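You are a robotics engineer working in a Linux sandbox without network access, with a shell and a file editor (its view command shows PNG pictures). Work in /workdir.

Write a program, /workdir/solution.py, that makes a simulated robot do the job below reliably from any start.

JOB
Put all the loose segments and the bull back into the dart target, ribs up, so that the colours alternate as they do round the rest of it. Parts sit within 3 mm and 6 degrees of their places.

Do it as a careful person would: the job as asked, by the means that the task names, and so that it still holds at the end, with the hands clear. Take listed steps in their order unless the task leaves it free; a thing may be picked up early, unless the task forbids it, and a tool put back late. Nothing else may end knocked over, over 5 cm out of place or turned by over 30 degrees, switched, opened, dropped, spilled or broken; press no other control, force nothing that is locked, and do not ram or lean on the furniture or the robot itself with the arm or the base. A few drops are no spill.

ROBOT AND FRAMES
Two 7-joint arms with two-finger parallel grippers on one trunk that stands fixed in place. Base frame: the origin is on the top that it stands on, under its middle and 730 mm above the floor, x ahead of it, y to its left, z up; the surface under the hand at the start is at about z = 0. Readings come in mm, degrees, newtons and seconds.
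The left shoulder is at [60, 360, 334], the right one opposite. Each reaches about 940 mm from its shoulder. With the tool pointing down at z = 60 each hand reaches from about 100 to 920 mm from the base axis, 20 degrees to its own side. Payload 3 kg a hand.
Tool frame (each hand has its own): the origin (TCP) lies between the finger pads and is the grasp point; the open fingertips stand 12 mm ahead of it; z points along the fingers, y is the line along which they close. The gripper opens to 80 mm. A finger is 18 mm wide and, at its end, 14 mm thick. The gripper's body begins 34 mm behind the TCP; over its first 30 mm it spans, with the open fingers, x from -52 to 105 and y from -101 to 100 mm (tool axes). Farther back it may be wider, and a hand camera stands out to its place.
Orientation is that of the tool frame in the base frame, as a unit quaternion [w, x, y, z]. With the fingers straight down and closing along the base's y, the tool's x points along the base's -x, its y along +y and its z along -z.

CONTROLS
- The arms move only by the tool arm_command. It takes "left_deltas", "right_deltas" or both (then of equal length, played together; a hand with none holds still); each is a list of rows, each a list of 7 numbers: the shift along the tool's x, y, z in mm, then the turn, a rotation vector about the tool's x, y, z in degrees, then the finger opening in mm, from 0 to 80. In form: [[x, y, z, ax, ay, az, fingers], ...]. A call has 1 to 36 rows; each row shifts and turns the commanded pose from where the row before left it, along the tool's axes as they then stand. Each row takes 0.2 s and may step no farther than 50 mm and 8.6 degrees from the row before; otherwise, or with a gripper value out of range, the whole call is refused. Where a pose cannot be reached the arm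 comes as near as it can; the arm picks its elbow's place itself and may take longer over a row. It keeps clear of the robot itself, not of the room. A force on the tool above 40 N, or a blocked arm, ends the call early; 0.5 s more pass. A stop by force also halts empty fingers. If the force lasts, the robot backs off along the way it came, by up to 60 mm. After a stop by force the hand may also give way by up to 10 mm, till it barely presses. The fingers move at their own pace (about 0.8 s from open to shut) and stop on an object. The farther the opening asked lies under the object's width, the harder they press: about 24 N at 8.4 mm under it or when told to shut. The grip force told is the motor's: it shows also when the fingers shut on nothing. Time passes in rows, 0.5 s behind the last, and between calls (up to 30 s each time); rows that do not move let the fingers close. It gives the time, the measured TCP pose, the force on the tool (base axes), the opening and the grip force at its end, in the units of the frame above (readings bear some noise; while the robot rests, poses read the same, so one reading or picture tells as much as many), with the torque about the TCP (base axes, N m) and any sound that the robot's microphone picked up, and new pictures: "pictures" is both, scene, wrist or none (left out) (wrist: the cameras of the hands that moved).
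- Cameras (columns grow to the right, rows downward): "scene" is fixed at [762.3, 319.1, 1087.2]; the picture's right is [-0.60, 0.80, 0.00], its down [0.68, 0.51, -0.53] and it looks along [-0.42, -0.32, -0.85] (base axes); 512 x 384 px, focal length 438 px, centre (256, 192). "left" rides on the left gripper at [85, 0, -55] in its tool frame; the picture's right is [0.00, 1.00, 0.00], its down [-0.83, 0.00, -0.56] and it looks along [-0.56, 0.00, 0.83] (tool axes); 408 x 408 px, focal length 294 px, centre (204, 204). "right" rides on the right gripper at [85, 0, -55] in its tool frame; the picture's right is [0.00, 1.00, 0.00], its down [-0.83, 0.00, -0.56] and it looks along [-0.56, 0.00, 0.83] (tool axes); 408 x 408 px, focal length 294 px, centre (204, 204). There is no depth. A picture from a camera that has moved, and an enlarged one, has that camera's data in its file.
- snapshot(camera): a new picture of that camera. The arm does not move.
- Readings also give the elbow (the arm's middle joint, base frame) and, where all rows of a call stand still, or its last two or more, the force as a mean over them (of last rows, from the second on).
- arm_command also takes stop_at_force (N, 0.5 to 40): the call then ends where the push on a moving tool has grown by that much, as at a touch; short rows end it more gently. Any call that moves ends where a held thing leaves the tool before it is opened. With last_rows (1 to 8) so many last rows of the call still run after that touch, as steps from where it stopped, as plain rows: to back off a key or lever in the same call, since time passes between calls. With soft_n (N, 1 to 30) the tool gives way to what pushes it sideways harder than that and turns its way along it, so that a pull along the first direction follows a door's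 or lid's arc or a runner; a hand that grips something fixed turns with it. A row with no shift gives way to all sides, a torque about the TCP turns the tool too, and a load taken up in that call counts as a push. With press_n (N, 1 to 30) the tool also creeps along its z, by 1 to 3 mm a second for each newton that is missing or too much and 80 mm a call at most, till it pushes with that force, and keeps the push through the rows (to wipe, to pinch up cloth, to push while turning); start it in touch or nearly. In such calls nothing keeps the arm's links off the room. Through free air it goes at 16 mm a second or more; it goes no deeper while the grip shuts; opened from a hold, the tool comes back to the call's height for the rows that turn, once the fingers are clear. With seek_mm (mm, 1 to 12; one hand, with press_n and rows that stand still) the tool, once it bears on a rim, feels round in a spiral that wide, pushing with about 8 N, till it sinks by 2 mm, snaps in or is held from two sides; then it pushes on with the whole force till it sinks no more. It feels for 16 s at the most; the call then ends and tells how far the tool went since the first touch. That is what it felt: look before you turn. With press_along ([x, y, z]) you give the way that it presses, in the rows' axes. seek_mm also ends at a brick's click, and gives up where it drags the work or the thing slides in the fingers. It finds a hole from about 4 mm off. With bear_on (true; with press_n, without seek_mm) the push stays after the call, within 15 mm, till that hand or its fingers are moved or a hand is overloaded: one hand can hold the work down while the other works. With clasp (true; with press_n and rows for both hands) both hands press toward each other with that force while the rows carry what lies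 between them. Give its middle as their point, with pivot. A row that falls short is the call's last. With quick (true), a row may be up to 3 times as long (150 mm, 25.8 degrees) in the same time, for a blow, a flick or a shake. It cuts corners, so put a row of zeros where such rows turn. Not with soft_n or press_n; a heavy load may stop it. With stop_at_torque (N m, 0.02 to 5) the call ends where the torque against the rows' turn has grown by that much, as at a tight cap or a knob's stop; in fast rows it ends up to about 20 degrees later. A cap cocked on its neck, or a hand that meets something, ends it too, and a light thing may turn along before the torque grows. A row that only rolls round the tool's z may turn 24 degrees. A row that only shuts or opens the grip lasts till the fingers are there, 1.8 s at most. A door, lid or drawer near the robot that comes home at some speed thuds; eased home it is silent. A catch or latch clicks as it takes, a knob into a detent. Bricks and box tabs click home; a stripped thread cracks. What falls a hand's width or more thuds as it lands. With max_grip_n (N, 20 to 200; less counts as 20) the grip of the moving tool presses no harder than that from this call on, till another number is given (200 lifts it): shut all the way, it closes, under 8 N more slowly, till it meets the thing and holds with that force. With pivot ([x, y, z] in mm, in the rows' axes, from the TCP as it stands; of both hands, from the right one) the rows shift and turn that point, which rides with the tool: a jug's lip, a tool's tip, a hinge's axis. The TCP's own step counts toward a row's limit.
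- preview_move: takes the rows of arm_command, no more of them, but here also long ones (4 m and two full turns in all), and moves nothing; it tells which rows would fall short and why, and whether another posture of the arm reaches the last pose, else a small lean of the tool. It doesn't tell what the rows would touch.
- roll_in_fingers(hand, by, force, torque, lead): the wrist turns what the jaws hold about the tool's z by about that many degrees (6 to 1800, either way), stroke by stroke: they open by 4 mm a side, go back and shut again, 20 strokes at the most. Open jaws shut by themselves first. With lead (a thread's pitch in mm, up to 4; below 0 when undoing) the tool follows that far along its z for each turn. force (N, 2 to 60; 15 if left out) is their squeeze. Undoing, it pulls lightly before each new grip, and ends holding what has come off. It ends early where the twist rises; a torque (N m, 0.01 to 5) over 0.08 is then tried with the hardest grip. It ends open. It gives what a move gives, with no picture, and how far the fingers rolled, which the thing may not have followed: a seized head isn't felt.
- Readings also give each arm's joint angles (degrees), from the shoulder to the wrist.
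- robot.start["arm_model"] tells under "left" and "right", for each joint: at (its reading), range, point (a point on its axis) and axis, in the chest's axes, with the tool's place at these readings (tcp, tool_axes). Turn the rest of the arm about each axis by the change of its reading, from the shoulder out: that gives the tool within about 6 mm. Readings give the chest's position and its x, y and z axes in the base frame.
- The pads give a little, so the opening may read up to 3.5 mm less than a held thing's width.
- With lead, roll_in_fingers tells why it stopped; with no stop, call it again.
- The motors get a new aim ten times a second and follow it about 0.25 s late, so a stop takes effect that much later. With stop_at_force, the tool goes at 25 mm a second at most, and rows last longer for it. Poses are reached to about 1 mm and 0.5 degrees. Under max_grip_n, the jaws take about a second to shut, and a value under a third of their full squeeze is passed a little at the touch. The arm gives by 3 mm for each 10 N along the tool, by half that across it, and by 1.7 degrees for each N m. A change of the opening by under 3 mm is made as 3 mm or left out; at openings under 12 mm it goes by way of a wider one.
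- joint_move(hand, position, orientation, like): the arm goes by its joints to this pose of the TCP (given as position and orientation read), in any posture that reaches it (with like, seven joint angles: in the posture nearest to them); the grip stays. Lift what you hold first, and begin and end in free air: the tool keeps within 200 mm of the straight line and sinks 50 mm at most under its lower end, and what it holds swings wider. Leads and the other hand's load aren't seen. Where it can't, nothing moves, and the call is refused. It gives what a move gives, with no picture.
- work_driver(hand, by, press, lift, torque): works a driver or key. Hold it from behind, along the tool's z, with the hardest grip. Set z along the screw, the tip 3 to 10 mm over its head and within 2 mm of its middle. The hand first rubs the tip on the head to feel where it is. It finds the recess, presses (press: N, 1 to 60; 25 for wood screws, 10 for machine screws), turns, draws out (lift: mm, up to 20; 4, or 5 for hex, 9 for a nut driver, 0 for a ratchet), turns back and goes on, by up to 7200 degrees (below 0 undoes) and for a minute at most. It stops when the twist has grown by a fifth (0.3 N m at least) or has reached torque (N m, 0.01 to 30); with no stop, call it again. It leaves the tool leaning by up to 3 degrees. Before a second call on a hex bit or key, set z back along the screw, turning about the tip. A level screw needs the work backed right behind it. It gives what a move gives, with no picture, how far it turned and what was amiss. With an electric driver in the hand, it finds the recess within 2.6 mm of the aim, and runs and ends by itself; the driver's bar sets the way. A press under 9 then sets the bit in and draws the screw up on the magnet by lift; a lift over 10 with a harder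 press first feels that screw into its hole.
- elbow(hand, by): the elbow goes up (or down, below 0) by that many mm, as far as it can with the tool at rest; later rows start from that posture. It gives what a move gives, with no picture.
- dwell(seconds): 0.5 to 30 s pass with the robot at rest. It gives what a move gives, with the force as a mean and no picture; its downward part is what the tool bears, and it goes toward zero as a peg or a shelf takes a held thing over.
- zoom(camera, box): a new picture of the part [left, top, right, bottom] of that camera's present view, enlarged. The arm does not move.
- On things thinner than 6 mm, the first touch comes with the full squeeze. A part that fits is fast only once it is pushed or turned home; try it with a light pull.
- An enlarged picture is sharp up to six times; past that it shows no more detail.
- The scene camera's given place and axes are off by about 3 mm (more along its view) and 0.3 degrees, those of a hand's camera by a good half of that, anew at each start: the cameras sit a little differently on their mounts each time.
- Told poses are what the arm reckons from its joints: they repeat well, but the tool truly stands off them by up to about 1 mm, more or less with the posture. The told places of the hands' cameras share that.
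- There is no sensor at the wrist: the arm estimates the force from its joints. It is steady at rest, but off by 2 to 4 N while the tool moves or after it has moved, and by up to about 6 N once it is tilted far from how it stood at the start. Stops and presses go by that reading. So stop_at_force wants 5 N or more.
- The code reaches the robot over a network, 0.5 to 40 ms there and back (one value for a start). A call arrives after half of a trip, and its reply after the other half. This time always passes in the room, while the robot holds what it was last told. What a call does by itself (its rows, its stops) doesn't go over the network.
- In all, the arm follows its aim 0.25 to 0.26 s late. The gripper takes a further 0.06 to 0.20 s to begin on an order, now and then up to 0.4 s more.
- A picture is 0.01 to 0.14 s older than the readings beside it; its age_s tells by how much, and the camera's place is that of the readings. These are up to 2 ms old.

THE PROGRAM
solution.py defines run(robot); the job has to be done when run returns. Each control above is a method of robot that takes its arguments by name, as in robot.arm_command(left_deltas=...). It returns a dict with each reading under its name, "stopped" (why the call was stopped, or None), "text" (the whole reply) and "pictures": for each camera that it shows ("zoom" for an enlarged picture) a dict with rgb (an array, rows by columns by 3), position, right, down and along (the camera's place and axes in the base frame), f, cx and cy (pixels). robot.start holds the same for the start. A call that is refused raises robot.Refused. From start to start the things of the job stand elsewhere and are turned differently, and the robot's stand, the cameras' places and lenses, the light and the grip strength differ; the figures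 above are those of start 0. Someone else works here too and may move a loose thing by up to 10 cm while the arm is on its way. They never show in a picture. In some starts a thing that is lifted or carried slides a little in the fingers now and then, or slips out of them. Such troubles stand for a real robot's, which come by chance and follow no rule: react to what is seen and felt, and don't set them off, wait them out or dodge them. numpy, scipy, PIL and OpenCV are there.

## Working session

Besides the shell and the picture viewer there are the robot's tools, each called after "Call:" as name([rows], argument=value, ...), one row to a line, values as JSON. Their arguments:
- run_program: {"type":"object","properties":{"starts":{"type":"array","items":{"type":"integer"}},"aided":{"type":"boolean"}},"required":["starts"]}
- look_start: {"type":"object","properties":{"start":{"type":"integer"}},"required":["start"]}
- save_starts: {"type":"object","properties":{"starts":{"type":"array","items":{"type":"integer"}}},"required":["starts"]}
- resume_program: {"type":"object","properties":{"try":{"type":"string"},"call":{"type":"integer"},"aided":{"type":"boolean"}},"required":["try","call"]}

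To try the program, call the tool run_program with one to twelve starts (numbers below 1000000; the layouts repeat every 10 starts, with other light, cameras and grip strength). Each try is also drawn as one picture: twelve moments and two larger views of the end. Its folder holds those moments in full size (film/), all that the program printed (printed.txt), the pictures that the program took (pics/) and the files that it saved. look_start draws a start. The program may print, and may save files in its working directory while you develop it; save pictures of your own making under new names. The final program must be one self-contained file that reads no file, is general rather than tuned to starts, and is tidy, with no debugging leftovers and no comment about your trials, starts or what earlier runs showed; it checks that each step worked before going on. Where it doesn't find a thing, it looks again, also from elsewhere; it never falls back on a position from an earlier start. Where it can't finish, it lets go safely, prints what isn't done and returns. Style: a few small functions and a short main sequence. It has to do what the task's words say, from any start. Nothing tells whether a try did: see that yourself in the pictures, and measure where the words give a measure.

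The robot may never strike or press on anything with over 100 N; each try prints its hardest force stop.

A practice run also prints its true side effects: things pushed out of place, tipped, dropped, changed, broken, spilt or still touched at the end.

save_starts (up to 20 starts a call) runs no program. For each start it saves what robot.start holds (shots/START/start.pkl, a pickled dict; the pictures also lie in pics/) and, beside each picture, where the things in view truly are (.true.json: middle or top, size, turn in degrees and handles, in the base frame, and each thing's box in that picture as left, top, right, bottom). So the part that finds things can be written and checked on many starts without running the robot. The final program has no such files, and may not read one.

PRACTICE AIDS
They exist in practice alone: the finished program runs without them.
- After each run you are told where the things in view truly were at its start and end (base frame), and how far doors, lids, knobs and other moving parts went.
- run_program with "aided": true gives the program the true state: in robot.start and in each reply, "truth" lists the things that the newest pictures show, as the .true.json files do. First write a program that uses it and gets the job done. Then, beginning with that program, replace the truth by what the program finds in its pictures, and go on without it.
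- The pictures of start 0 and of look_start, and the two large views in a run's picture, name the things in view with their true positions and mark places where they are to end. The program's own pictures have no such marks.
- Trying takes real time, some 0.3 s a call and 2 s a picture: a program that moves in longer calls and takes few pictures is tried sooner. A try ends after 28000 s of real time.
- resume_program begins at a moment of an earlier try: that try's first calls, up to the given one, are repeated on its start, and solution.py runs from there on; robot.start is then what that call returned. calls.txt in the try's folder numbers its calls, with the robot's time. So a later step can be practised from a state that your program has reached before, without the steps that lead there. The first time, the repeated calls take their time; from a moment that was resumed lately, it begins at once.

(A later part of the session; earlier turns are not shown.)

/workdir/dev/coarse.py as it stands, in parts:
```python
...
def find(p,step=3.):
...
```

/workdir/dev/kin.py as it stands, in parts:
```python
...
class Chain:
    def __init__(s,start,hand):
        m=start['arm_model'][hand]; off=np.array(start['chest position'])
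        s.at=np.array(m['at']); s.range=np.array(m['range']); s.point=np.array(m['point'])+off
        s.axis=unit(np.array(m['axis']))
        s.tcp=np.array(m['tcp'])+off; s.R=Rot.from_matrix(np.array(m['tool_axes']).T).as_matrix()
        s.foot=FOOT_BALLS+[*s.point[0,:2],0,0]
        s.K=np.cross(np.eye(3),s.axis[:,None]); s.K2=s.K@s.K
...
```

```bash
mkdir -p /workdir/src; cd /workdir/src; cat > a_base.py <<'EOF'
"""Puts the loose segments and the bull back into the dart target.

Lengths are in mm and angles in degrees. A pose is a 4 x 4 matrix, in the base frame unless said otherwise.
"""
from dataclasses import dataclass, field

import cv2
import numpy as np
from numpy.linalg import inv, norm
from scipy.ndimage import map_coordinates
from scipy.signal import fftconvolve
from scipy.spatial.transform import Rotation


# ---------------------------------------------------------------- poses

def shift(x=0.0, y=0.0, z=0.0):
    pose = np.eye(4)
    pose[:3, 3] = x, y, z
    return pose


def turn(x=0.0, y=0.0, z=0.0):
    """The pose that turns by this rotation vector."""
    pose = np.eye(4)
    pose[:3, :3] = cv2.Rodrigues(np.radians([x, y, z]))[0]
    return pose


def turn_of(pose):
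    return Rotation.from_matrix(pose[..., :3, :3]).as_rotvec(degrees=True)


def heading(pose):
    return np.degrees(np.arctan2(pose[..., 1, 0], pose[..., 0, 0]))


def standing(x, y, z, yaw):
    return shift(x, y, z) @ turn(z=yaw)


def pointing_down(yaw, lean):
    """A tool that points down, with its camera toward yaw, and leans its fingers that way."""
    return turn(z=yaw) @ turn(x=180) @ turn(y=lean)


def moved(pose, points):
    return points @ np.swapaxes(pose[..., :3, :3], -1, -2) + pose[..., None, :3, 3]


def unit(vectors):
    return vectors / (norm(vectors, axis=-1, keepdims=True) + 1e-12)


def apart(a, b):
    """The level distance between two poses."""
    return norm(a[:2, 3] - b[:2, 3])


def gap(a, b):
    """The least distance between two sets of balls (x, y, z, radius)."""
    a, b = a[..., :, None, :], b[..., None, :, :]
    return (norm(a[..., :3] - b[..., :3], axis=-1) - a[..., 3] - b[..., 3]).min((-1, -2))


EOF
cat > b_chain.py <<'EOF'
# ---------------------------------------------------------------- the robot's shape

HAND = np.array([(0, y, -60, 29) for y in (-75, -38, 0, 38, 75)] + [(0, y, -88, 30) for y in (-75, -38, 38, 75)]
                + [(88, 0, -58, 22), (55, 0, -75, 14), (-38, 0, -50, 20), (-38, 0, -68, 20)]
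                + [(0, y, -125, 28) for y in (-68, 68)] + [(0, 0, -z, 48) for z in (120, 160, 200, 245)], float)
FOOT = np.array([(0, 0, 10, 74), (0, 0, 50, 68), (0, 0, 95, 62), (-60, 0, 75, 58)]
                + [(0, 0, z, 57) for z in (140, 185, 230, 280, 334)]
                + [(x, y, 25, 55) for x in (-50, -100) for y in (-42, 42)], float)
POLE = np.array([(0, 0, 15, 70), (0, 0, 45, 68)] + [(x, 0, 105, 33) for x in (-80, -45, -10, 25, 60)]
                + [(16 - 0.2 * z, 0, z, 23) for z in range(150, 900, 30)], float)
FROM_ARMS, FROM_POLE = 42, 9
ROOM = np.array([(-330, -860), (900, 860)])


class Chain:
    """An arm's kinematics, and its shape as balls. Joint angles come in rows, one for each posture."""

    def __init__(self, start, name):
        model, chest = start["arm_model"][name], np.array(start["chest position"])
        self.at, self.limits = np.array(model["at"]), np.array(model["range"]).T
        self.limits[0, 3] = 30                     # the elbow is straight there
        self.points, self.axes = np.array(model["point"]) + chest, unit(np.array(model["axis"]))
        self.tool = shift(*(model["tcp"] + chest))
        self.tool[:3, :3] = Rotation.from_matrix(np.transpose(model["tool_axes"])).as_matrix()
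        self.shoulder, self.mirror = self.points[0], self.axes[0, 2]
        self.foot = FOOT + [*self.shoulder[:2], 0, 0]

    def forward(self, q):
        """The tool's poses, and each joint's point and axis."""
        angles = np.radians(np.atleast_2d(q) - self.at)[..., None, None]
        cross = np.cross(np.eye(3), self.axes[:, None])
        steps = np.tile(np.eye(4), (len(angles), 7, 1, 1))
        steps[..., :3, :3] += np.sin(angles) * cross + (1 - np.cos(angles)) * (cross @ cross)
        steps[..., :3, 3:] = (np.eye(3) - steps[..., :3, :3]) @ self.points[..., None]
        for joint in range(1, 7):
            steps[:, joint] = steps[:, joint - 1] @ steps[:, joint]
        axes = (steps[..., :3, :3] @ self.axes[..., None])[..., 0]
        return steps[:, -1] @ self.tool, moved(steps, self.points[:, None])[:, :, 0], axes

    def inverse(self, poses, q):
        """The postures near q that reach the poses, and whether they do."""
        for _ in range(25):
            tool, points, axes = self.forward(q)
            miss = np.c_[(poses - tool)[..., :3, 3] / 300, np.radians(turn_of(poses @ inv(tool)))]
            rates = np.concatenate([np.cross(axes, tool[:, None, :3, 3] - points) / 300, axes], 2)
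            square = np.swapaxes(rates, 1, 2) @ rates + 1e-3 * np.eye(6)
            step = np.degrees(rates @ np.linalg.solve(square, miss[..., None]))[..., 0]
            q = np.clip(q + step / np.maximum(1, abs(step).max(1, keepdims=True) / 25), *self.limits)
            if abs(step).max() < 0.01:
                break
        return q, norm(miss, axis=1) < 0.003

    def guesses(self, poses, swing):
        """Rough postures for the poses, with the elbow swung out by that much."""
        wrist = poses[:, :3, 3] - 240 * poses[:, :3, 2] - self.shoulder
        q = np.tile([0.0, 10, swing, 130, 0, 40, 0], (len(poses), 1))
        q[:, 0] = self.mirror * np.degrees(np.arctan2(wrist[:, 1], wrist[:, 0])) - swing
        tool, _, axes = self.forward(q)
        roll, middle = np.sign(axes[:, 6, 2]) * (heading(poses) - heading(tool)), self.limits[:, 6].mean()
        q[:, 6] = (roll - middle + 180) % 360 - 180 + middle
        return q

    def balls(self, q):
        """The balls round the upper arm, the elbow and forearm, the wrist, and the hand."""
        tool, points, axes = self.forward(q)
        shoulder, upper, elbow, wrist = np.swapaxes(points[:, 1:5], 0, 1)
        ahead, side = axes[:, 4], axes[:, 5] * self.mirror
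        links = ([(shoulder + k * axes[:, 1], 58) for k in (-72, 72)]
                 + [(shoulder + k * (upper - shoulder), 58) for k in (0.2, 0.4, 0.6)],
                 [(shoulder + 0.8 * (upper - shoulder), 58)] + [(elbow + k * axes[:, 3], 58) for k in (-55, 55)]
                 + [(wrist - back * ahead + out * side, radius) for back, out, radius in
                    ((330, 0, 58), (270, 0, 58), (215, 20, 50), (160, 60, 36), (110, 75, 34), (60, 80, 38))],
                 [(wrist + 78 * side, 52), (wrist, 54)],
                 zip(np.swapaxes(moved(tool, HAND[:, :3]), 0, 1), HAND[:, 3]))
        return [np.stack([np.c_[at, np.full(len(at), radius)] for at, radius in link], 1) for link in links]

    def clearance(self, q, other):
        """The room to spare from the arm itself, the other arm's balls, the pole and the surroundings."""
        upper, fore, wrist, hand = self.balls(q)
        far = np.concatenate([wrist, hand], 1)
        outer = np.concatenate([fore, far], 1)
        whole = np.concatenate([upper, outer], 1)
        inside = np.minimum(whole[..., :2] - ROOM[0], ROOM[1] - whole[..., :2]) - whole[..., 3:]
        return np.min([gap(whole, other) - FROM_ARMS, gap(outer, self.foot) - FROM_ARMS, gap(whole, POLE) - FROM_POLE,
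                       gap(far, upper) - FROM_ARMS, gap(hand[:, :-4], fore) - 10, inside.min((1, 2)),
                       (fore[..., 2] - fore[..., 3]).min(1) - 60, (wrist[..., 2] - wrist[..., 3]).min(1) - 60], 0)

    def strain(self, q, other):
        """How awkward the postures are; infinite where they are of no use."""
        slack = np.minimum(q - self.limits[0], self.limits[1] - q)
        room = self.clearance(q, other)
        strain = ((np.clip(25 - slack, 0, None) / 12) ** 2).sum(1) + (np.clip(25 - room, 0, None) / 12) ** 2
        return np.where((slack.min(1) > 6) & (room > 0), strain + ((q[:, [2, 4]] / 70) ** 2).sum(1), np.inf)


EOF
cd ..; cat > dev/reach2.py <<'EOF'
import pickle,json,glob,time,sys
exec(open('src/a_base.py').read()+open('src/b_chain.py').read())
np.set_printoptions(precision=1,suppress=True,linewidth=200)
B={0:(400,-191)}
exec(open('dev/coarse.py').read().split('ims=[]')[0])
def parts(L):
    out={}
    for s in (L,L+10):
        for f in glob.glob(f'shots/{s}/pics/*.true.json'):
            for t in json.load(open(f))['things']: out[tuple(t['centre'][:2])]=t
    return list(out.values())
def grasp(yaw,lean,hold=17):
    return turn(z=yaw)@shift(-9*(1-lean/45),0,hold)@pointing_down(0,lean)@shift(9,0,-12)
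def best(c,poses,other):
    res=[];qs=[]
    for sw in (0,-45,45):
        q,ok=c.inverse(poses,c.guesses(poses,sw)); s=np.where(ok,c.strain(q,other),np.inf)
        q2,ok2=c.inverse(shift(z=50)@poses,q); s=np.maximum(s,np.where(ok2,c.strain(q2,other),np.inf))
        res.append(s);qs.append(q)
    res=np.array(res);i=res.argmin(0)
    return res.min(0),np.array(qs)[i,np.arange(len(i))]
LE=(0,13,26,39,50)
if __name__=='__main__':
  for L in range(10):
    d=pickle.load(open(f'shots/{L}/start.pkl','rb'))
    ch={h:Chain(d,h) for h in('left','right')}
    park=np.array([-45,-40,0,140,0,80,0.])
    oth={h:np.vstack([np.concatenate(ch[o].balls(park),1)[0],ch[o].foot]) for h,o in(('left','right'),('right','left'))}
    if L==0: print([ch[h].forward(park)[0][0] for h in ch])
    bx,by,*_=find(d['pictures']['scene']); print('layout',L,bx,by)
    for t in parts(L):
        k=t['name'].split()[0]; P=standing(*t['centre'][:2],0,t['yaw']+90)@shift({'narrow':11.7}.get(k,0))
        opts=[(y,l) for y in range(0,360,15) for l in LE]; poses=np.array([P@grasp(*o) for o in opts]); line=[]
        for h in ch:
            if norm(P[:2,3]-ch[h].shoulder[:2])>900: continue
            t0=time.time(); s,q=best(ch[h],poses,oth[h]); c=s+np.array([(l/25)**2+(3 if y%90 else 0) for y,l in opts]); i=c.argmin()
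            line.append((c[i],h,opts[i],s[i],q[i],np.isfinite(s).sum(),ch[h].clearance(q[i:i+1],oth[h])[0]))
        b=min(line,key=lambda x:x[0])
        if b[0]>2: print('  ',k,t['centre'][:2],'%.1f'%b[0],b[1],b[2],'%.1f'%b[3],b[4],'n',b[5],'room %.0f'%b[6])
    for k,r,ys in (('narrow',76.5,(90,270)),('short',115,(0,180)),('wide',151.5,(0,90,180,270)),('long',188,(0,90,180,270))):
        ys={'short':(90,270),'narrow':(90,270)}.get(k,ys); txt=''
        for a in (153,171,189,207):
            P=standing(bx,by,8,a)@shift(r); opts=[(y,l) for y in ys for l in LE[:3]]; poses=np.array([P@grasp(*o) for o in opts])
            for h in ch:
                s,q=best(ch[h],poses,oth[h]); c=s+np.array([(l/25)**2 for y,l in opts]); txt+=' %s%.1f/%d'%(h[0],c.min(),np.isfinite(c).sum())
            txt+=' |'
        print('   cell',k,txt)
EOF
time python3 dev/reach2.py
```

```text
[array([[ -0.7,  -0.7,  -0. , 300.9],
       [ -0.7,   0.7,  -0. , 600.9],
       [  0. ,  -0. ,  -1. , 436.9],
       [  0. ,   0. ,   0. ,   1. ]]), array([[  -0.7,    0.7,    0. ,  300.8],
       [   0.7,    0.7,   -0. , -600.7],
       [  -0. ,   -0. ,   -1. ,  436.9],
       [   0. ,    0. ,    0. ,    1. ]])]
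layout 0 392.0 -192.0
   short [146.0, -476.0] 10.0 right (225, 50) 3.0 [-53.2  15.8  -0.  164.1  -0.2  50.1  -0. ] n 4 room 14
   long [239.0, -439.0] 4.3 right (90, 39) 1.9 [-23.   12.4  -0.3 163.3  -1.1  43.2  -0.2] n 14 room 44
   narrow [232.0, 299.0] 3.3 right (90, 39) 0.9 [ 27.6  63.5  46.4 101.7  -4.6  20.   99.5] n 15 room 40
   short [145.0, -476.0] 10.2 right (225, 50) 3.2 [-53.3  15.8  -0.1 164.2  -0.4  50.1  -0. ] n 3 room 13
   cell narrow  linf/0 r1.1/3 | linf/0 r1.7/4 | linf/0 r2.7/2 | linf/0 r4.0/2 |
   cell short  linf/0 r1.2/2 | linf/0 r2.2/2 | linf/0 r8.2/1 | linf/0 rinf/0 |
   cell wide  linf/0 r1.3/5 | linf/0 r2.8/2 | linf/0 rinf/0 | linf/0 rinf/0 |
   cell long  linf/0 r1.4/4 | linf/0 r3.4/1 | linf/0 rinf/0 | linf/0 rinf/0 |
layout 1 353.0 -135.0
   wide [22.0, 111.0] 8.5 right (15, 39) 3.0 [ 70.6  43.   29.7 109.6 -30.6  75.4   3.8] n 3 room 5
   narrow [278.0, -505.0] 2.9 right (0, 39) 0.5 [-23.4  16.1  -4.2 155.3 -16.2  46.9  -5.6] n 31 room 96
   short [257.0, -449.0] 3.8 right (270, 39) 1.3 [-14.9  13.6  -3.2 160.7 -13.5  44.4  -3.3] n 19 room 66
   long [94.0, -483.0] inf left (0, 0) inf [ 87.7  88.    0.1  30.   -0.1  78.5 -34.3] n 0 room -132
   short [202.0, 250.0] 2.7 right (180, 26) 1.7 [ 34.   53.1  40.3 105.  -10.1  37.9  82.6] n 20 room 11
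   long [329.0, -434.0] 2.4 right (90, 26) 1.3 [-26.1  12.3   6.2 160.1  25.   32.   10.2] n 42 room 96
   narrow [57.0, 197.0] 6.6 right (120, 39) 1.2 [ 29.6  53.4  50.8 132.8   8.2  -2.4  93.3] n 5 room 15
   wide [113.0, -563.0] 4.2 right (270, 39) 1.7 [-87.3  12.9   4.1 162.3  17.8  43.3   3.7] n 18 room 62
   cell narrow  linf/0 r0.8/4 | linf/0 r1.3/3 | linf/0 r2.1/2 | linf/0 r3.4/1 |
   cell short  linf/0 r0.9/4 | linf/0 r1.6/2 | linf/0 r2.9/1 | linf/0 rinf/0 |
   cell wide  linf/0 r1.0/10 | linf/0 r1.8/3 | linf/0 r4.7/2 | linf/0 rinf/0 |
   cell long  linf/0 r2.2/6 | linf/0 r4.9/1 | linf/0 rinf/0 | linf/0 rinf/0 |
layout 2 389.0 -192.0
   short [251.0, -440.0] 3.9 right (90, 39) 1.5 [-27.6  13.1   1.6 161.6   6.8  44.2   1.6] n 17 room 55
   long [223.0, -519.0] 3.9 right (90, 39) 1.4 [-28.4  13.7  -5.7 160.6 -24.6  43.6  -5.8] n 21 room 83
   narrow [219.0, 304.0] 3.4 right (180, 39) 1.0 [49.9 76.6 37.7 50.4 -8.7 86.5 50.7] n 15 room 26
   short [107.0, 40.0] 11.9 right (255, 50) 4.9 [ 10.9  40.4  51.7 146.3  42.   26.6  34.8] n 1 room 1
   cell narrow  linf/0 r1.2/2 | linf/0 r1.7/3 | linf/0 r2.8/1 | linf/0 r4.1/2 |
   cell short  linf/0 r1.3/2 | linf/0 r2.3/2 | linf/0 r8.7/1 | linf/0 rinf/0 |
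   cell wide  linf/0 r1.4/5 | linf/0 r2.9/2 | linf/0 rinf/0 | linf/0 rinf/0 |
   cell long  linf/0 r1.4/4 | linf/0 r3.4/1 | linf/0 rinf/0 | linf/0 rinf/0 |
layout 3 350.0 -126.0
   wide [74.0, 155.0] 5.5 right (255, 13) 2.2 [ 75.4  28.9  11.8 132.5  22.9  18.7  75.9] n 11 room 8
   narrow [296.0, -516.0] 2.0 right (180, 26) 1.0 [-46.   13.3   6.4 158.1  25.1  32.8  11.5] n 56 room 96
   short [202.0, -412.0] 6.2 right (180, 50) 2.2 [ -9.   15.9  -2.4 163.6 -10.7  50.4  -1. ] n 5 room 21
   long [204.0, -514.0] 4.4 right (90, 39) 2.0 [-31.4  12.6  -5.4 163.1 -24.1  42.5  -4.6] n 18 room 66
   long [274.0, -394.0] 4.1 right (0, 39) 1.6 [-23.4  13.1   5.  161.8  21.9  43.2   4.7] n 19 room 71
   narrow [261.0, 316.0] 4.6 right (60, 26) 0.5 [  46.9   53.5   24.1  100.7  -30.1    7.9 -187.8] n 21 room 21
   cell narrow  linf/0 r0.7/4 | linf/0 r1.3/3 | linf/0 r2.0/3 | linf/0 r3.1/2 |
   cell short  linf/0 r0.8/4 | linf/0 r1.5/2 | linf/0 r2.7/1 | linf/0 rinf/0 |
   cell wide  linf/0 r0.8/10 | linf/0 r1.8/3 | linf/0 r3.5/2 | linf/0 rinf/0 |
   cell long  linf/0 r2.0/4 | linf/0 r3.8/2 | linf/0 rinf/0 | linf/0 rinf/0 |
layout 4 395.0 -177.0
   wide [116.0, 31.0] 11.3 right (195, 50) 4.3 [ 73.2  35.6   2.9 119.   11.2  74.4   8.4] n 3 room 0
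   short [310.0, -438.0] 2.6 right (270, 26) 1.5 [-11.2  11.4  -3.4 161.7 -13.9  32.5  -5.3] n 35 room 89
   long [200.0, -415.0] 6.2 right (90, 50) 2.2 [-14.6  15.9  -1.5 163.4  -6.6  50.6  -0.6] n 5 room 20
   narrow [104.0, 218.0] 7.7 right (150, 39) 2.3 [ 27.4  53.1  48.9 124.6   8.5  13.1  83.3] n 8 room 10
   wide [82.0, -546.0] 5.0 right (90, 50) 1.0 [-68.4  17.8  -3.8 158.5 -15.3  53.3  -2.8] n 12 room 58
   cell narrow  linf/0 r0.8/4 | linf/0 r1.5/4 | linf/0 r2.3/3 | linf/0 r3.6/2 |
   cell short  linf/0 r1.1/2 | linf/0 r1.8/3 | linf/0 r3.4/1 | linf/0 rinf/0 |
   cell wide  linf/0 r1.2/6 | linf/0 r2.3/2 | linf/0 r3.5/1 | linf/0 rinf/0 |
   cell long  linf/0 r1.2/6 | linf/0 r2.8/2 | linf/0 rinf/0 | linf/0 rinf/0 |
layout 5 338.0 141.0
   narrow [267.0, 609.0] inf left (0, 0) inf [ -55.3   14.7    1.2  164.5  -20.2    0.9 -209. ] n 0 room -212
   wide [162.0, 512.0] inf left (0, 0) inf [-56.1 -14.1  -0.  174.   -0.   -1.8   1.9] n 0 room -100
   long [185.0, 388.0] inf left (0, 0) inf [ -12.8  -99.    -0.1  174.    -0.1   93.4 -107.7] n 0 room -26
   short [120.0, 10.0] 11.2 right (225, 50) 4.2 [ 75.6  34.1   1.7 122.1   6.5  73.5   4.7] n 2 room 0
   long [210.0, -166.0] 3.3 right (180, 39) 0.9 [ 67.8  15.1  -5.8 157.6 -23.6  45.   -6.9] n 28 room 51
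   narrow [466.0, 478.0] inf left (0, 0) inf [-14.7  20.4   0.  150.3   0.    9.3  73.3] n 0 room -208
   short [282.0, 475.0] 8.7 right (90, 39) 6.3 [  54.4   81.4   34.8   54.7  -26.2   16.8 -202.8] n 2 room 4
   wide [180.0, -297.0] inf left (0, 0) inf [ 79.7  45.9   0.   97.4   0.   36.7 -93.3] n 0 room -147
   narrow [107.0, 627.0] inf left (0, 0) inf [ -75.4   12.2   -8.6  172.9  -19.9   -5.4 -209. ] n 0 room -211
   short [256.0, 404.0] 6.1 right (315, 39) 0.6 [44.  78.6 44.9 59.3 -6.4 49.9 90.6] n 5 room 37
   wide [-22.0, -215.0] 6.9 right (270, 50) 2.9 [120.9  17.   -0.3 160.4  -1.3  52.5  -0.2] n 1 room 8
   long [413.0, 541.0] 14.1 left (150, 50) 7.1 [-124.2   82.4   71.2  152.8   63.7  -25.5   16.2] n 1 room 13
   cell narrow  linf/0 r0.0/6 | linf/0 r0.0/6 | linf/0 r0.0/5 | linf/0 r0.0/6 |
   cell short  linf/0 r0.1/5 | linf/0 r0.0/5 | linf/0 r0.0/4 | linf/0 r0.0/4 |
   cell wide  linf/0 r1.2/4 | linf/0 r0.4/8 | linf/0 r0.0/10 | linf/0 r0.0/11 |
   cell long  linf/0 r4.1/1 | linf/0 r0.4/3 | linf/0 r0.3/9 | linf/0 r0.1/3 |
layout 6 395.0 -186.0
   short [177.0, -340.0] inf left (0, 0) inf [80.5 52.3 -0.  85.  -0.  42.7 65.5] n 0 room -124
   long [230.0, -544.0] 3.2 right (0, 39) 0.7 [-62.4  15.5   5.7 156.7  22.7  45.6   7.1] n 34 room 96
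   long [279.0, -464.0] 3.2 right (90, 39) 0.7 [-13.7  15.3  -4.2 156.9 -16.8  46.1  -5.3] n 30 room 93
   narrow [204.0, 298.0] 3.3 right (180, 39) 0.8 [32.2 63.8 44.4 91.4 -2.1 45.2 76.5] n 12 room 17
   short [121.0, 71.0] 3.6 right (270, 0) 3.6 [ 57.6  23.6  18.2 145.7 -31.7  13.8 -91.7] n 16 room 3
   wide [121.0, -524.0] 5.5 right (0, 50) 1.5 [-52.8  16.9  -4.1 160.9 -17.2  51.8  -2.4] n 7 room 46
   cell narrow  linf/0 r1.0/3 | linf/0 r1.6/4 | linf/0 r2.5/3 | linf/0 r3.8/2 |
   cell short  linf/0 r1.2/2 | linf/0 r2.0/2 | linf/0 r3.7/1 | linf/0 rinf/0 |
   cell wide  linf/0 r1.2/5 | linf/0 r2.5/2 | linf/0 r4.5/1 | linf/0 rinf/0 |
   cell long  linf/0 r1.3/5 | linf/0 r3.1/1 | linf/0 rinf/0 | linf/0 rinf/0 |
layout 7 341.0 -198.0
   wide [61.0, 221.0] 7.1 right (180, 50) 3.1 [ 22.2  67.4  58.  130.7  12.8  -7.9  81.6] n 1 room 6
   short [128.0, -485.0] 8.3 right (180, 50) 4.3 [-104.2   23.3   42.7  163.4  -36.    57.2   17.2] n 4 room 12
   long [182.0, -583.0] 3.0 right (90, 39) 0.6 [-47.1  15.9  -5.4 155.7 -21.   46.2  -7. ] n 34 room 96
   narrow [46.0, 116.0] 6.5 right (195, 26) 2.4 [ 74.5  28.4  10.2 130.2  30.4  38.1  36.3] n 5 room 7
   short [98.0, 43.0] inf left (0, 0) inf [ 83.2  13.8   0.  167.2   0.   -1.   56.1] n 0 room -212
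   cell narrow  linf/0 r1.8/2 | linf/0 r2.8/1 | linf/0 rinf/0 | linf/0 rinf/0 |
   cell short  linf/0 r2.0/1 | linf/0 r3.5/1 | linf/0 rinf/0 | linf/0 rinf/0 |
   cell wide  linf/0 r2.1/1 | linf/0 rinf/0 | linf/0 rinf/0 | linf/0 rinf/0 |
   cell long  linf/0 r4.1/1 | linf/0 rinf/0 | linf/0 rinf/0 | linf/0 rinf/0 |
layout 8 392.0 -90.0
   wide [98.0, 238.0] inf left (0, 0) inf [ 72.9 -99.    0.  174.    0.   93.4 -83.2] n 0 room -30
   narrow [308.0, -424.0] 2.9 right (0, 39) 0.4 [-12.3  16.1  -0.9 155.   -3.3  47.8  -1.2] n 28 room 92
   short [178.0, -285.0] 11.1 right (165, 50) 4.1 [ 36.7  15.5  -0.9 164.9  -4.   49.6  -0.3] n 2 room 9
   long [145.0, -445.0] inf left (0, 0) inf [ 84.   87.7  -0.1  30.    0.1  74.  -14. ] n 0 room -124
   long [238.0, -353.0] 5.6 right (90, 50) 1.6 [ 22.   16.9  -4.8 161.1 -20.9  51.4  -2.7] n 8 room 49
   narrow [275.0, 405.0] 4.7 right (90, 26) 3.6 [  57.2   62.7   18.8   77.9  -38.    18.1 -158.8] n 10 room 12
   short [99.0, 56.0] 7.0 right (0, 50) 3.0 [ 50.8  28.   17.9 139.2  62.5  46.9  21.4] n 6 room 8
   wide [185.0, -542.0] 3.5 right (270, 39) 1.1 [-48.9  14.1  -2.3 159.5  -9.2  45.2  -2.5] n 20 room 70
   cell narrow  linf/0 r0.3/5 | linf/0 r0.4/4 | linf/0 r0.8/5 | linf/0 r1.3/6 |
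   cell short  linf/0 r0.3/5 | linf/0 r0.5/4 | linf/0 r1.4/5 | linf/0 r2.5/4 |
   cell wide  linf/0 r0.3/11 | linf/0 r0.8/10 | linf/0 r1.8/6 | linf/0 r1.9/3 |
   cell long  linf/0 r0.3/11 | linf/0 r1.9/10 | linf/0 r2.4/2 | linf/0 r3.2/1 |
layout 9 395.0 -189.0
   wide [145.0, 17.0] 4.2 right (90, 50) 0.2 [ 64.1  33.7   4.4 123.3  17.3  70.9  11.9] n 20 room 21
   short [245.0, -474.0] 4.4 right (180, 39) 2.0 [-14.2  12.7  -6.2 162.7 -28.1  42.3  -5.4] n 20 room 74
   long [206.0, -575.0] 2.5 right (0, 26) 1.4 [-52.4  11.4  -1.9 161.7  -7.6  32.8  -3. ] n 35 room 85
   narrow [231.0, 297.0] 3.1 right (0, 39) 0.6 [ 28.5  62.8  46.5 102.   -3.3  22.8  95.5] n 13 room 22
   wide [53.0, -600.0] 3.6 right (270, 39) 1.1 [-75.   14.5  -6.2 158.8 -25.8  44.2  -6.9] n 28 room 88
   cell narrow  linf/0 r1.0/3 | linf/0 r1.6/4 | linf/0 r2.6/3 | linf/0 r3.9/2 |
   cell short  linf/0 r1.2/2 | linf/0 r2.1/2 | linf/0 r3.8/1 | linf/0 rinf/0 |
   cell wide  linf/0 r1.3/5 | linf/0 r2.6/2 | linf/0 r4.6/1 | linf/0 rinf/0 |
   cell long  linf/0 r1.3/4 | linf/0 r3.2/1 | linf/0 rinf/0 | linf/0 rinf/0 |
real	1m56.311s
user	1m52.541s
sys	0m3.486s
```

```bash
cd /workdir; python3 - <<'EOF'
s=open('src/b_chain.py').read()
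s=s.replace("ahead, side = axes[:, 4], axes[:, 5] * self.mirror","ahead, side = axes[:, 4] * self.mirror, axes[:, 5] * self.mirror")
open('src/b_chain.py','w').write(s)
s=open('src/a_base.py').read()
s=s.replace('''    a, b = a[..., :, None, :], b[..., None, :, :]
    return (norm(a[..., :3] - b[..., :3], axis=-1) - a[..., 3] - b[..., 3]).min((-1, -2))
''','''    b = np.swapaxes(b, -1, -2)
    p, q = a[..., :3], b[..., :3, :]
    squares = (p * p).sum(-1, keepdims=True) + (q * q).sum(-2, keepdims=True) - 2 * p @ q
    return (np.sqrt(abs(squares)) - a[..., 3:] - b[..., 3:, :]).min((-1, -2))
''')
open('src/a_base.py','w').write(s)
EOF
time python3 dev/reach2.py
```

```text
[array([[ -0.7,  -0.7,  -0. , 300.9],
       [ -0.7,   0.7,  -0. , 600.9],
       [  0. ,  -0. ,  -1. , 436.9],
       [  0. ,   0. ,   0. ,   1. ]]), array([[  -0.7,    0.7,    0. ,  300.8],
       [   0.7,    0.7,   -0. , -600.7],
       [  -0. ,   -0. ,   -1. ,  436.9],
       [   0. ,    0. ,    0. ,    1. ]])]
layout 0 392.0 -192.0
   short [146.0, -476.0] 10.0 right (225, 50) 3.0 [-53.2  15.8  -0.  164.1  -0.2  50.1  -0. ] n 4 room 14
   long [239.0, -439.0] 4.3 right (90, 39) 1.9 [-23.   12.4  -0.3 163.3  -1.1  43.2  -0.2] n 14 room 44
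   narrow [232.0, 299.0] 3.3 right (90, 39) 0.9 [ 27.6  63.5  46.4 101.7  -4.6  20.   99.5] n 15 room 40
   short [145.0, -476.0] 10.2 right (225, 50) 3.2 [-53.3  15.8  -0.1 164.2  -0.4  50.1  -0. ] n 3 room 13
   cell narrow  l0.0/6 r1.1/3 | l0.0/5 r1.7/4 | l0.0/6 r2.7/2 | l0.1/6 r4.0/2 |
   cell short  l0.0/6 r1.2/2 | l0.0/4 r2.2/2 | l0.3/5 r8.2/1 | l0.3/4 rinf/0 |
   cell wide  l0.0/11 r1.3/5 | l0.0/10 r2.8/2 | l0.6/8 rinf/0 | l1.5/7 rinf/0 |
   cell long  l0.0/10 r1.4/4 | l0.0/10 r3.4/1 | l0.6/4 rinf/0 | l3.1/1 rinf/0 |
layout 1 353.0 -135.0
   wide [22.0, 111.0] 8.5 right (15, 39) 3.0 [ 70.6  43.   29.7 109.6 -30.6  75.4   3.8] n 3 room 5
   narrow [278.0, -505.0] 2.9 right (0, 39) 0.5 [-23.4  16.1  -4.2 155.3 -16.2  46.9  -5.6] n 31 room 96
   short [257.0, -449.0] 3.8 right (270, 39) 1.3 [-14.9  13.6  -3.2 160.7 -13.5  44.4  -3.3] n 19 room 66
   long [94.0, -483.0] inf left (0, 0) inf [ 87.7  88.    0.1  30.   -0.1  78.5 -34.3] n 0 room -132
   short [202.0, 250.0] 2.7 right (180, 26) 1.7 [ 34.   53.1  40.3 105.  -10.1  37.9  82.6] n 20 room 11
   long [329.0, -434.0] 2.4 right (90, 26) 1.3 [-26.1  12.3   6.2 160.1  25.   32.   10.2] n 42 room 96
   narrow [57.0, 197.0] 6.6 right (120, 39) 1.2 [ 29.6  53.4  50.8 132.8   8.2  -2.4  93.3] n 5 room 15
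   wide [113.0, -563.0] 4.2 right (270, 39) 1.7 [-87.3  12.9   4.1 162.3  17.8  43.3   3.7] n 18 room 62
   cell narrow  l0.0/6 r0.8/4 | l0.0/4 r1.3/3 | l0.0/6 r2.1/2 | l0.0/6 r3.4/1 |
   cell short  l0.0/5 r0.9/4 | l0.0/4 r1.6/2 | l0.0/6 r2.9/1 | l0.0/5 rinf/0 |
   cell wide  l0.0/11 r1.0/10 | l0.0/10 r1.8/3 | l0.0/8 r4.7/2 | l0.3/8 rinf/0 |
   cell long  l0.0/6 r2.2/6 | l0.0/10 r4.9/1 | l0.4/7 rinf/0 | l1.8/2 rinf/0 |
layout 2 389.0 -192.0
   short [251.0, -440.0] 3.9 right (90, 39) 1.5 [-27.6  13.1   1.6 161.6   6.8  44.2   1.6] n 17 room 55
   long [223.0, -519.0] 3.9 right (90, 39) 1.4 [-28.4  13.7  -5.7 160.6 -24.6  43.6  -5.8] n 21 room 83
   narrow [219.0, 304.0] 3.4 right (180, 39) 1.0 [49.9 76.6 37.7 50.4 -8.7 86.5 50.7] n 15 room 26
   short [107.0, 40.0] 11.3 left (255, 50) 4.3 [ 55.3  24.5   9.4 143.8  38.2  56.2  13.7] n 1 room 1
   cell narrow  l0.0/6 r1.2/2 | l0.0/5 r1.7/3 | l0.0/6 r2.8/1 | l0.2/6 r4.1/2 |
   cell short  l0.0/5 r1.3/2 | l0.0/4 r2.3/2 | l0.3/5 r8.7/1 | l0.3/4 rinf/0 |
   cell wide  l0.0/11 r1.4/5 | l0.0/10 r2.9/2 | l0.6/8 rinf/0 | l1.5/7 rinf/0 |
   cell long  l0.0/10 r1.4/4 | l0.0/10 r3.4/1 | l0.7/4 rinf/0 | l3.7/1 rinf/0 |
layout 3 350.0 -126.0
   wide [74.0, 155.0] 5.5 right (255, 13) 2.2 [ 75.4  28.9  11.8 132.5  22.9  18.7  75.9] n 11 room 8
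   narrow [296.0, -516.0] 2.0 right (180, 26) 1.0 [-46.   13.3   6.4 158.1  25.1  32.8  11.5] n 56 room 96
   short [202.0, -412.0] 6.2 right (180, 50) 2.2 [ -9.   15.9  -2.4 163.6 -10.7  50.4  -1. ] n 5 room 21
   long [204.0, -514.0] 4.4 right (90, 39) 2.0 [-31.4  12.6  -5.4 163.1 -24.1  42.5  -4.6] n 18 room 66
   long [274.0, -394.0] 4.1 right (0, 39) 1.6 [-23.4  13.1   5.  161.8  21.9  43.2   4.7] n 19 room 71
   narrow [261.0, 316.0] 4.6 left (180, 39) 2.1 [ -8.   12.5   6.4 163.4  29.3  41.9   5.1] n 18 room 69
   cell narrow  l0.0/6 r0.7/4 | l0.0/4 r1.3/3 | l0.0/6 r2.0/3 | l0.0/6 r3.1/2 |
   cell short  l0.0/5 r0.8/4 | l0.0/4 r1.5/2 | l0.0/6 r2.7/1 | l0.0/6 rinf/0 |
   cell wide  l0.0/11 r0.8/10 | l0.0/10 r1.8/3 | l0.0/9 r3.5/2 | l0.3/8 rinf/0 |
   cell long  l0.1/4 r2.0/4 | l0.1/10 r3.8/2 | l0.4/8 rinf/0 | l1.5/4 rinf/0 |
layout 4 395.0 -177.0
   wide [116.0, 31.0] 10.4 left (105, 50) 3.4 [ 59.4  27.    7.2 137.8  27.9  61.4  13.1] n 3 room 3
   short [310.0, -438.0] 2.6 right (270, 26) 1.5 [-11.2  11.4  -3.4 161.7 -13.9  32.5  -5.3] n 35 room 89
   long [200.0, -415.0] 6.2 right (90, 50) 2.2 [-14.6  15.9  -1.5 163.4  -6.6  50.6  -0.6] n 5 room 20
   narrow [104.0, 218.0] 7.0 left (90, 50) 3.0 [ 80.4  15.9  -2.6 163.5 -11.4  50.4  -1.1] n 5 room 10
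   wide [82.0, -546.0] 5.0 right (90, 50) 1.0 [-68.4  17.8  -3.8 158.5 -15.3  53.3  -2.8] n 12 room 58
   cell narrow  l0.0/6 r0.8/4 | l0.0/5 r1.5/4 | l0.0/6 r2.3/3 | l0.0/6 r3.6/2 |
   cell short  l0.0/6 r1.1/2 | l0.0/5 r1.8/3 | l0.0/5 r3.4/1 | l0.3/5 rinf/0 |
   cell wide  l0.0/11 r1.2/6 | l0.0/10 r2.3/2 | l0.0/9 r3.5/1 | l0.5/7 rinf/0 |
   cell long  l0.0/10 r1.2/6 | l0.0/9 r2.8/2 | l0.4/4 rinf/0 | l1.7/1 rinf/0 |
layout 5 338.0 141.0
   wide [162.0, 512.0] 4.8 left (0, 39) 2.4 [-56.9  11.5   0.3 165.5   1.2  42.    0.2] n 12 room 31
   long [185.0, 388.0] inf left (0, 0) inf [ -12.8  -99.    -0.1  174.    -0.1   93.4 -107.7] n 0 room -26
   short [120.0, 10.0] 11.1 left (105, 50) 4.1 [ 68.6  31.1   3.8 128.4  14.8  69.    9.2] n 2 room 1
   short [282.0, 475.0] 2.9 left (180, 39) 0.4 [-18.9  16.2  -3.1 154.8 -11.7  47.5  -4.2] n 32 room 96
   wide [180.0, -297.0] 7.1 left (180, 50) 3.1 [56.9 56.9 15.1 83.1 39.6 63.7 48.7] n 5 room 5
   narrow [107.0, 627.0] 2.5 left (180, 26) 1.4 [-66.5  12.2  -7.  160.4 -28.5  31.4 -11.1] n 36 room 95
   short [256.0, 404.0] 4.1 left (0, 39) 1.7 [-13.6  12.7   0.3 162.5   1.4  43.8   0.3] n 16 room 49
   wide [-22.0, -215.0] 6.9 right (270, 50) 2.9 [120.9  17.   -0.3 160.4  -1.3  52.5  -0.2] n 1 room 8
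   cell narrow  l3.9/1 r0.0/6 | l2.5/1 r0.0/6 | l1.5/3 r0.0/5 | l1.1/2 r0.0/6 |
   cell short  linf/0 r0.1/5 | l3.4/1 r0.0/5 | l1.9/2 r0.0/4 | l1.1/2 r0.0/4 |
   cell wide  linf/0 r1.2/4 | linf/0 r0.4/8 | l2.2/2 r0.0/10 | l1.3/6 r0.0/11 |
   cell long  linf/0 r4.1/1 | linf/0 r0.4/3 | linf/0 r0.3/9 | l3.6/2 r0.1/3 |
layout 6 395.0 -186.0
   short [177.0, -340.0] inf left (0, 0) inf [80.5 52.3 -0.  85.  -0.  42.7 65.5] n 0 room -72
   long [230.0, -544.0] 3.2 right (0, 39) 0.7 [-62.4  15.5   5.7 156.7  22.7  45.6   7.1] n 34 room 96
   long [279.0, -464.0] 3.2 right (90, 39) 0.7 [-13.7  15.3  -4.2 156.9 -16.8  46.1  -5.3] n 30 room 93
   narrow [204.0, 298.0] 3.3 right (180, 39) 0.8 [32.2 63.8 44.4 91.4 -2.1 45.2 76.5] n 12 room 17
   short [121.0, 71.0] 3.6 right (270, 0) 3.6 [ 57.6  23.6  18.2 145.7 -31.7  13.8 -91.7] n 16 room 3
   wide [121.0, -524.0] 5.5 right (0, 50) 1.5 [-52.8  16.9  -4.1 160.9 -17.2  51.8  -2.4] n 7 room 46
   cell narrow  l0.0/6 r1.0/3 | l0.0/5 r1.6/4 | l0.0/6 r2.5/3 | l0.0/6 r3.8/2 |
   cell short  l0.0/6 r1.2/2 | l0.0/5 r2.0/2 | l0.0/5 r3.7/1 | l0.3/5 rinf/0 |
   cell wide  l0.0/11 r1.2/5 | l0.0/10 r2.5/2 | l0.6/9 r4.5/1 | l1.2/7 rinf/0 |
   cell long  l0.0/10 r1.3/5 | l0.0/10 r3.1/1 | l0.4/4 rinf/0 | l2.1/1 rinf/0 |
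layout 7 341.0 -198.0
   wide [61.0, 221.0] 7.1 right (180, 50) 3.1 [ 22.2  67.4  58.  130.7  12.8  -7.9  81.6] n 1 room 6
   short [128.0, -485.0] 8.3 right (180, 50) 4.3 [-104.2   23.3   42.7  163.4  -36.    57.2   17.2] n 4 room 12
   long [182.0, -583.0] 3.0 right (90, 39) 0.6 [-47.1  15.9  -5.4 155.7 -21.   46.2  -7. ] n 34 room 96
   narrow [46.0, 116.0] 6.5 right (195, 26) 2.4 [ 74.5  28.4  10.2 130.2  30.4  38.1  36.3] n 5 room 7
   short [98.0, 43.0] inf left (0, 0) inf [ 83.2  13.8   0.  167.2   0.   -1.   56.1] n 0 room -46
   cell narrow  l0.0/5 r1.8/2 | l0.0/4 r2.8/1 | l0.4/5 rinf/0 | l0.3/4 rinf/0 |
   cell short  l0.0/4 r2.0/1 | l0.0/4 r3.5/1 | l0.6/4 rinf/0 | l3.1/2 rinf/0 |
   cell wide  l0.0/10 r2.1/1 | l0.7/9 rinf/0 | l1.2/4 rinf/0 | linf/0 rinf/0 |
   cell long  l0.0/9 r4.1/1 | l0.6/4 rinf/0 | l2.8/2 rinf/0 | linf/0 rinf/0 |
layout 8 392.0 -90.0
   wide [98.0, 238.0] inf left (0, 0) inf [ 72.9 -99.    0.  174.    0.   93.4 -83.2] n 0 room -30
   narrow [308.0, -424.0] 2.9 right (0, 39) 0.4 [-12.3  16.1  -0.9 155.   -3.3  47.8  -1.2] n 28 room 92
   short [178.0, -285.0] 6.5 left (180, 50) 2.5 [ 21.2  69.5  54.1 116.7   0.6  -3.3  97.2] n 6 room 10
   long [145.0, -445.0] inf left (0, 0) inf [ 84.   87.7  -0.1  30.    0.1  74.  -14. ] n 0 room -124
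   long [238.0, -353.0] 4.4 left (90, 39) 1.9 [33.7 68.6 45.9 88.2 -6.4 28.7 98.9] n 8 room 31
   narrow [275.0, 405.0] 3.4 left (180, 39) 1.0 [  0.1  14.6  -3.7 158.6 -15.3  45.3  -4.3] n 21 room 81
   short [99.0, 56.0] 6.6 left (0, 50) 2.6 [ 53.5  22.5  10.5 148.6  44.3  53.2  12.2] n 5 room 8
   wide [185.0, -542.0] 3.5 right (270, 39) 1.1 [-48.9  14.1  -2.3 159.5  -9.2  45.2  -2.5] n 20 room 70
   cell narrow  l0.0/6 r0.3/5 | l0.0/5 r0.4/4 | l0.0/6 r0.8/5 | l0.0/6 r1.3/6 |
   cell short  l0.0/6 r0.3/5 | l0.0/4 r0.5/4 | l0.0/6 r1.4/5 | l0.0/6 r2.5/4 |
   cell wide  l0.0/12 r0.3/11 | l0.0/11 r0.8/10 | l0.0/12 r1.8/6 | l0.0/11 r1.9/3 |
   cell long  l0.3/11 r0.3/11 | l0.0/11 r1.9/10 | l0.0/11 r2.4/2 | l0.0/9 r3.2/1 |
layout 9 395.0 -189.0
   wide [145.0, 17.0] 3.1 left (0, 39) 0.7 [ 65.4  24.7   4.1 137.3  15.7  55.5  10.4] n 20 room 16
   short [245.0, -474.0] 4.4 right (180, 39) 2.0 [-14.2  12.7  -6.2 162.7 -28.1  42.3  -5.4] n 20 room 74
   long [206.0, -575.0] 2.5 right (0, 26) 1.4 [-52.4  11.4  -1.9 161.7  -7.6  32.8  -3. ] n 35 room 85
   narrow [231.0, 297.0] 3.1 right (0, 39) 0.6 [ 28.5  62.8  46.5 102.   -3.3  22.8  95.5] n 13 room 22
   wide [53.0, -600.0] 3.6 right (270, 39) 1.1 [-75.   14.5  -6.2 158.8 -25.8  44.2  -6.9] n 28 room 88
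   cell narrow  l0.0/6 r1.0/3 | l0.0/5 r1.6/4 | l0.0/6 r2.6/3 | l0.0/6 r3.9/2 |
   cell short  l0.0/6 r1.2/2 | l0.0/4 r2.1/2 | l0.1/5 r3.8/1 | l0.3/5 rinf/0 |
   cell wide  l0.0/11 r1.3/5 | l0.0/10 r2.6/2 | l0.6/8 r4.6/1 | l1.4/7 rinf/0 |
   cell long  l0.0/10 r1.3/4 | l0.0/10 r3.2/1 | l0.4/4 rinf/0 | l2.3/1 rinf/0 |
real	1m17.473s
user	1m17.163s
sys	0m0.372s
```

```bash
cd /workdir; cat src/a_base.py src/b_chain.py > solution.py; cat >> solution.py <<'EOF'
import re,pickle
np.set_printoptions(precision=1,suppress=True,linewidth=200)
def run(robot):
    ch={h:Chain(robot.start,h) for h in ('left','right')}; last={}
    def jm(h,T,q=None):
        c=ch[h]
        if q is None: q=c.inverse(T[None],c.guesses(T[None],0))[0][0]
        o=Rotation.from_matrix(T[:3,:3]).as_quat(scalar_first=True)
        last[h]=robot.joint_move(hand=h,position=T[:3,3].tolist(),orientation=o.tolist(),like=q.tolist())
        if last[h]['stopped']: print('stopped',last[h]['stopped'])
    def park(h):
        q=np.array([30,-30,-80,135,-30,60,0.]); jm(h,ch[h].forward(q)[0][0],q); print(last[h][h+'_position'],last[h][h+'_joint angles'])
    def row(a,b,op): d=inv(a)@b; return [*d[:3,3].tolist(),*turn_of(d).tolist(),op]
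    out=[]
    def probe(h,az,dh,lean,r0,op=20,z=31):
        def T(r,z): return shift(60+r*np.cos(np.radians(az)),-360+r*np.sin(np.radians(az)),z)@pointing_down(az+180+dh,lean)
        H=T(r0+110,200)
        try: jm(h,H)
        except robot.Refused as e: print('refused',h,az,dh,lean,e); return
        rs=r0-3.5*np.arange(34); P=[H,T(r0+110,z)]+[T(r,z) for r in rs]
        t=robot.preview_move(**{h+'_deltas':[row(a,b,op) for a,b in zip(P,P[1:])]})
        txt=t.get(h+' hand would fall short',t['text']); m=re.search(r'\d+',str(txt)); k=int(m.group())-3 if m else 33
        k=int(np.clip(k,0,33)); c=ch[h]; G=T(rs[k],z); q=c.inverse(G[None],np.array([last[h][h+'_joint angles']]))[0]
        u,f,w,hd=c.balls(q); F=ch['right'].foot
        g=np.array([gap(hd[0,i:i+1],F) for i in range(len(HAND))])
        print(h,az,dh,lean,op,'r',rs[k],'gap %.0f'%g.min(),HAND[g.argmin()],'upper %.0f'%gap(hd,u)[0],'j4 %.0f'%q[0,3],str(txt)[:110])
        out.append((h,az,dh,lean,op,rs[k],G,q,txt))
    park('left')
    for lean in (39,48,56,62):
        for dh in (0,20,-40): probe('right',-20,dh,lean,190)
    probe('right',-20,0,62,190,80);probe('right',-20,0,56,190,0)
    for az in (-70,20):
        for lean in (48,56): probe('right',az,0,lean,190)
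    jm('right',shift(400,-400,300)@pointing_down(180,0))
    park('right')
    for dh,lean in ((180,0),(180,-13),(180,-26),(180,-35),(150,-26),(150,0),(90,0),(0,0),(0,26),(0,39),(0,50),(30,39)): probe('left',35,dh,lean,210,z=38)
    pickle.dump(out,open('probe.pkl','wb'))
EOF
```

```text
(no output)
```

Call:
run_program(starts=[0], aided=true)

```text
start 0: the program ran to its end; ended at 58 s after 63 calls; force stops 0; side effects: none; picture: runs/010_start0/film.png
truly, at the start (base frame, mm): narrow segment middle [393.0, 293.0, 13.0], turned -33.0 degrees; short ring segment middle [527.0, -621.0, 13.0], turned 63.0 degrees; wide segment middle [138.0, 152.0, 13.0], turned 94.0 degrees; long ring segment middle [309.0, 91.0, 13.0], turned 7.0 degrees; narrow segment middle [373.0, -590.0, 13.0], turned 116.0 degrees; short ring segment middle [146.0, -476.0, 13.0], turned 172.0 degrees; wide segment middle [515.0, -446.0, 13.0], turned -132.0 degrees; long ring segment middle [239.0, -439.0, 13.0], turned -22.0 degrees; narrow segment middle [531.0, 67.0, 13.0], turned 116.0 degrees; short ring segment middle [433.0, 195.0, 13.0], turned -78.0 degrees; wide segment middle [320.0, -684.0, 13.0], turned -115.0 degrees; long ring segment middle [405.0, -503.0, 13.0], turned 34.0 degrees; narrow segment middle [232.0, 299.0, 13.0], turned -44.0 degrees; short ring segment middle [240.0, 117.0, 13.0], turned 70.0 degrees; wide segment middle [191.0, -670.0, 13.0], turned -159.0 degrees; long ring segment middle [516.0, 135.0, 13.0], turned -174.0 degrees
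truly, at the end (base frame, mm): narrow segment middle [393.0, 293.0, 13.0], turned -33.0 degrees; short ring segment middle [527.0, -621.0, 13.0], turned 63.0 degrees; wide segment middle [138.0, 152.0, 13.0], turned 94.0 degrees; long ring segment middle [309.0, 91.0, 13.0], turned 7.0 degrees; narrow segment middle [373.0, -590.0, 13.0], turned 116.0 degrees; short ring segment middle [146.0, -476.0, 13.0], turned 172.0 degrees; wide segment middle [515.0, -446.0, 13.0], turned -132.0 degrees; long ring segment middle [239.0, -439.0, 13.0], turned -22.0 degrees; narrow segment middle [531.0, 67.0, 13.0], turned 116.0 degrees; short ring segment middle [433.0, 195.0, 13.0], turned -78.0 degrees; wide segment middle [320.0, -684.0, 13.0], turned -115.0 degrees; long ring segment middle [405.0, -503.0, 13.0], turned 34.0 degrees; narrow segment middle [232.0, 299.0, 13.0], turned -44.0 degrees; short ring segment middle [240.0, 117.0, 13.0], turned 70.0 degrees; wide segment middle [191.0, -670.0, 13.0], turned -159.0 degrees; long ring segment middle [516.0, 135.0, 13.0], turned -174.0 degrees
31, 32, 33, 34, 35 (row 20: the arm would meet the robot's bod
right 20 0 56 20 r 116.5 gap 36 [ 88.   0. -58.  22.] upper 160 j4 165 row 24, 25, 26, 27, 28, 29, 30, 31, 32, 33, 34, 35 (row 24: the arm would meet the robot's body; short by 4.0 
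[346.0, -727.3, 247.9] [29.6, -29.2, -79.7, 135.0, -29.1, 59.9, -0.6]
left 35 180 0 20 r 154.0 gap 34 [-38.   0. -50.  20.] upper 447 j4 104 row 19, 20, 21, 22, 23, 24, 25, 26, 27, 28, 29, 30, 31, 32, 33, 34, 35 (row 19: the arm would meet the robot's
left 35 180 -13 20 r 143.5 gap 36 [-38.   0. -50.  20.] upper 434 j4 107 row 22, 23, 24, 25, 26, 27, 28, 29, 30, 31, 32, 33, 34, 35 (row 22: the arm would meet the robot's body; short
left 35 180 -26 20 r 129.5 gap 35 [-38.   0. -50.  20.] upper 427 j4 107 row 26, 27, 28, 29, 30, 31, 32, 33, 34, 35 (row 26: the arm would meet the robot's body; short by 5.0 mm and 0
left 35 180 -35 20 r 122.5 gap 38 [-38.   0. -50.  20.] upper 424 j4 106 row 28, 29, 30, 31, 32, 33, 34, 35 (row 28: the arm would meet the robot's body; short by 4.0 mm and 0.0 degre
left 35 150 -26 20 r 136.5 gap 44 [-38.   0. -50.  20.] upper 466 j4 97 row 24, 25, 26, 27, 28, 29, 30, 31, 32, 33, 34, 35 (row 24: the arm would meet the robot's body; short by 3.0 
left 35 150 0 20 r 157.5 gap 44 [-38.   0. -50.  20.] upper 446 j4 104 row 18, 19, 20, 21, 22, 23, 24, 25, 26, 27, 28, 29, 30, 31, 32, 33, 34, 35 (row 18: the arm would meet the rob
left 35 90 0 20 r 203.0 gap 37 [  0.  75. -60.  29.] upper 437 j4 109 row 5, 6, 7, 8, 9, 10, 11, 12, 13, 14, 15, 16, 17, 18, 19, 20, 21, 22, 23, 24, 25, 26, 27, 28, 29, 30, 31, 32,
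left 35 0 0 20 r 210.0 gap 38 [ 88.   0. -58.  22.] upper 436 j4 109 row 2, 3, 4, 5, 6, 7, 8, 9, 10, 11, 12, 13, 14, 15, 16, 17, 18, 19, 20, 21, 22, 23, 24, 25, 26, 27, 28, 29, 30
left 35 0 26 20 r 171.5 gap 39 [ 88.   0. -58.  22.] upper 423 j4 109 row 14, 15, 16, 17, 18, 19, 20, 21, 22, 23, 24, 25, 26, 27, 28, 29, 30, 31, 32, 33, 34, 35 (row 14: the arm wo
left 35 0 39 20 r 147.0 gap 36 [ 88.   0. -58.  22.] upper 423 j4 107 row 21, 22, 23, 24, 25, 26, 27, 28, 29, 30, 31, 32, 33, 34, 35 (row 21: the arm would meet the robot's body; s
left 35 0 50 20 r 126.0 gap 35 [ 88.   0. -58.  22.] upper 428 j4 104 row 27, 28, 29, 30, 31, 32, 33, 34, 35 (row 27: the arm would meet the robot's body; short by 6.0 mm and 0.0 d
left 35 30 39 20 r 147.0 gap 41 [ 88.   0. -58.  22.] upper 363 j4 109 row 21, 22, 23, 24, 25, 26, 27, 28, 29, 30, 31, 32, 33, 34, 35 (row 21: the arm would meet the robot's body; s
```

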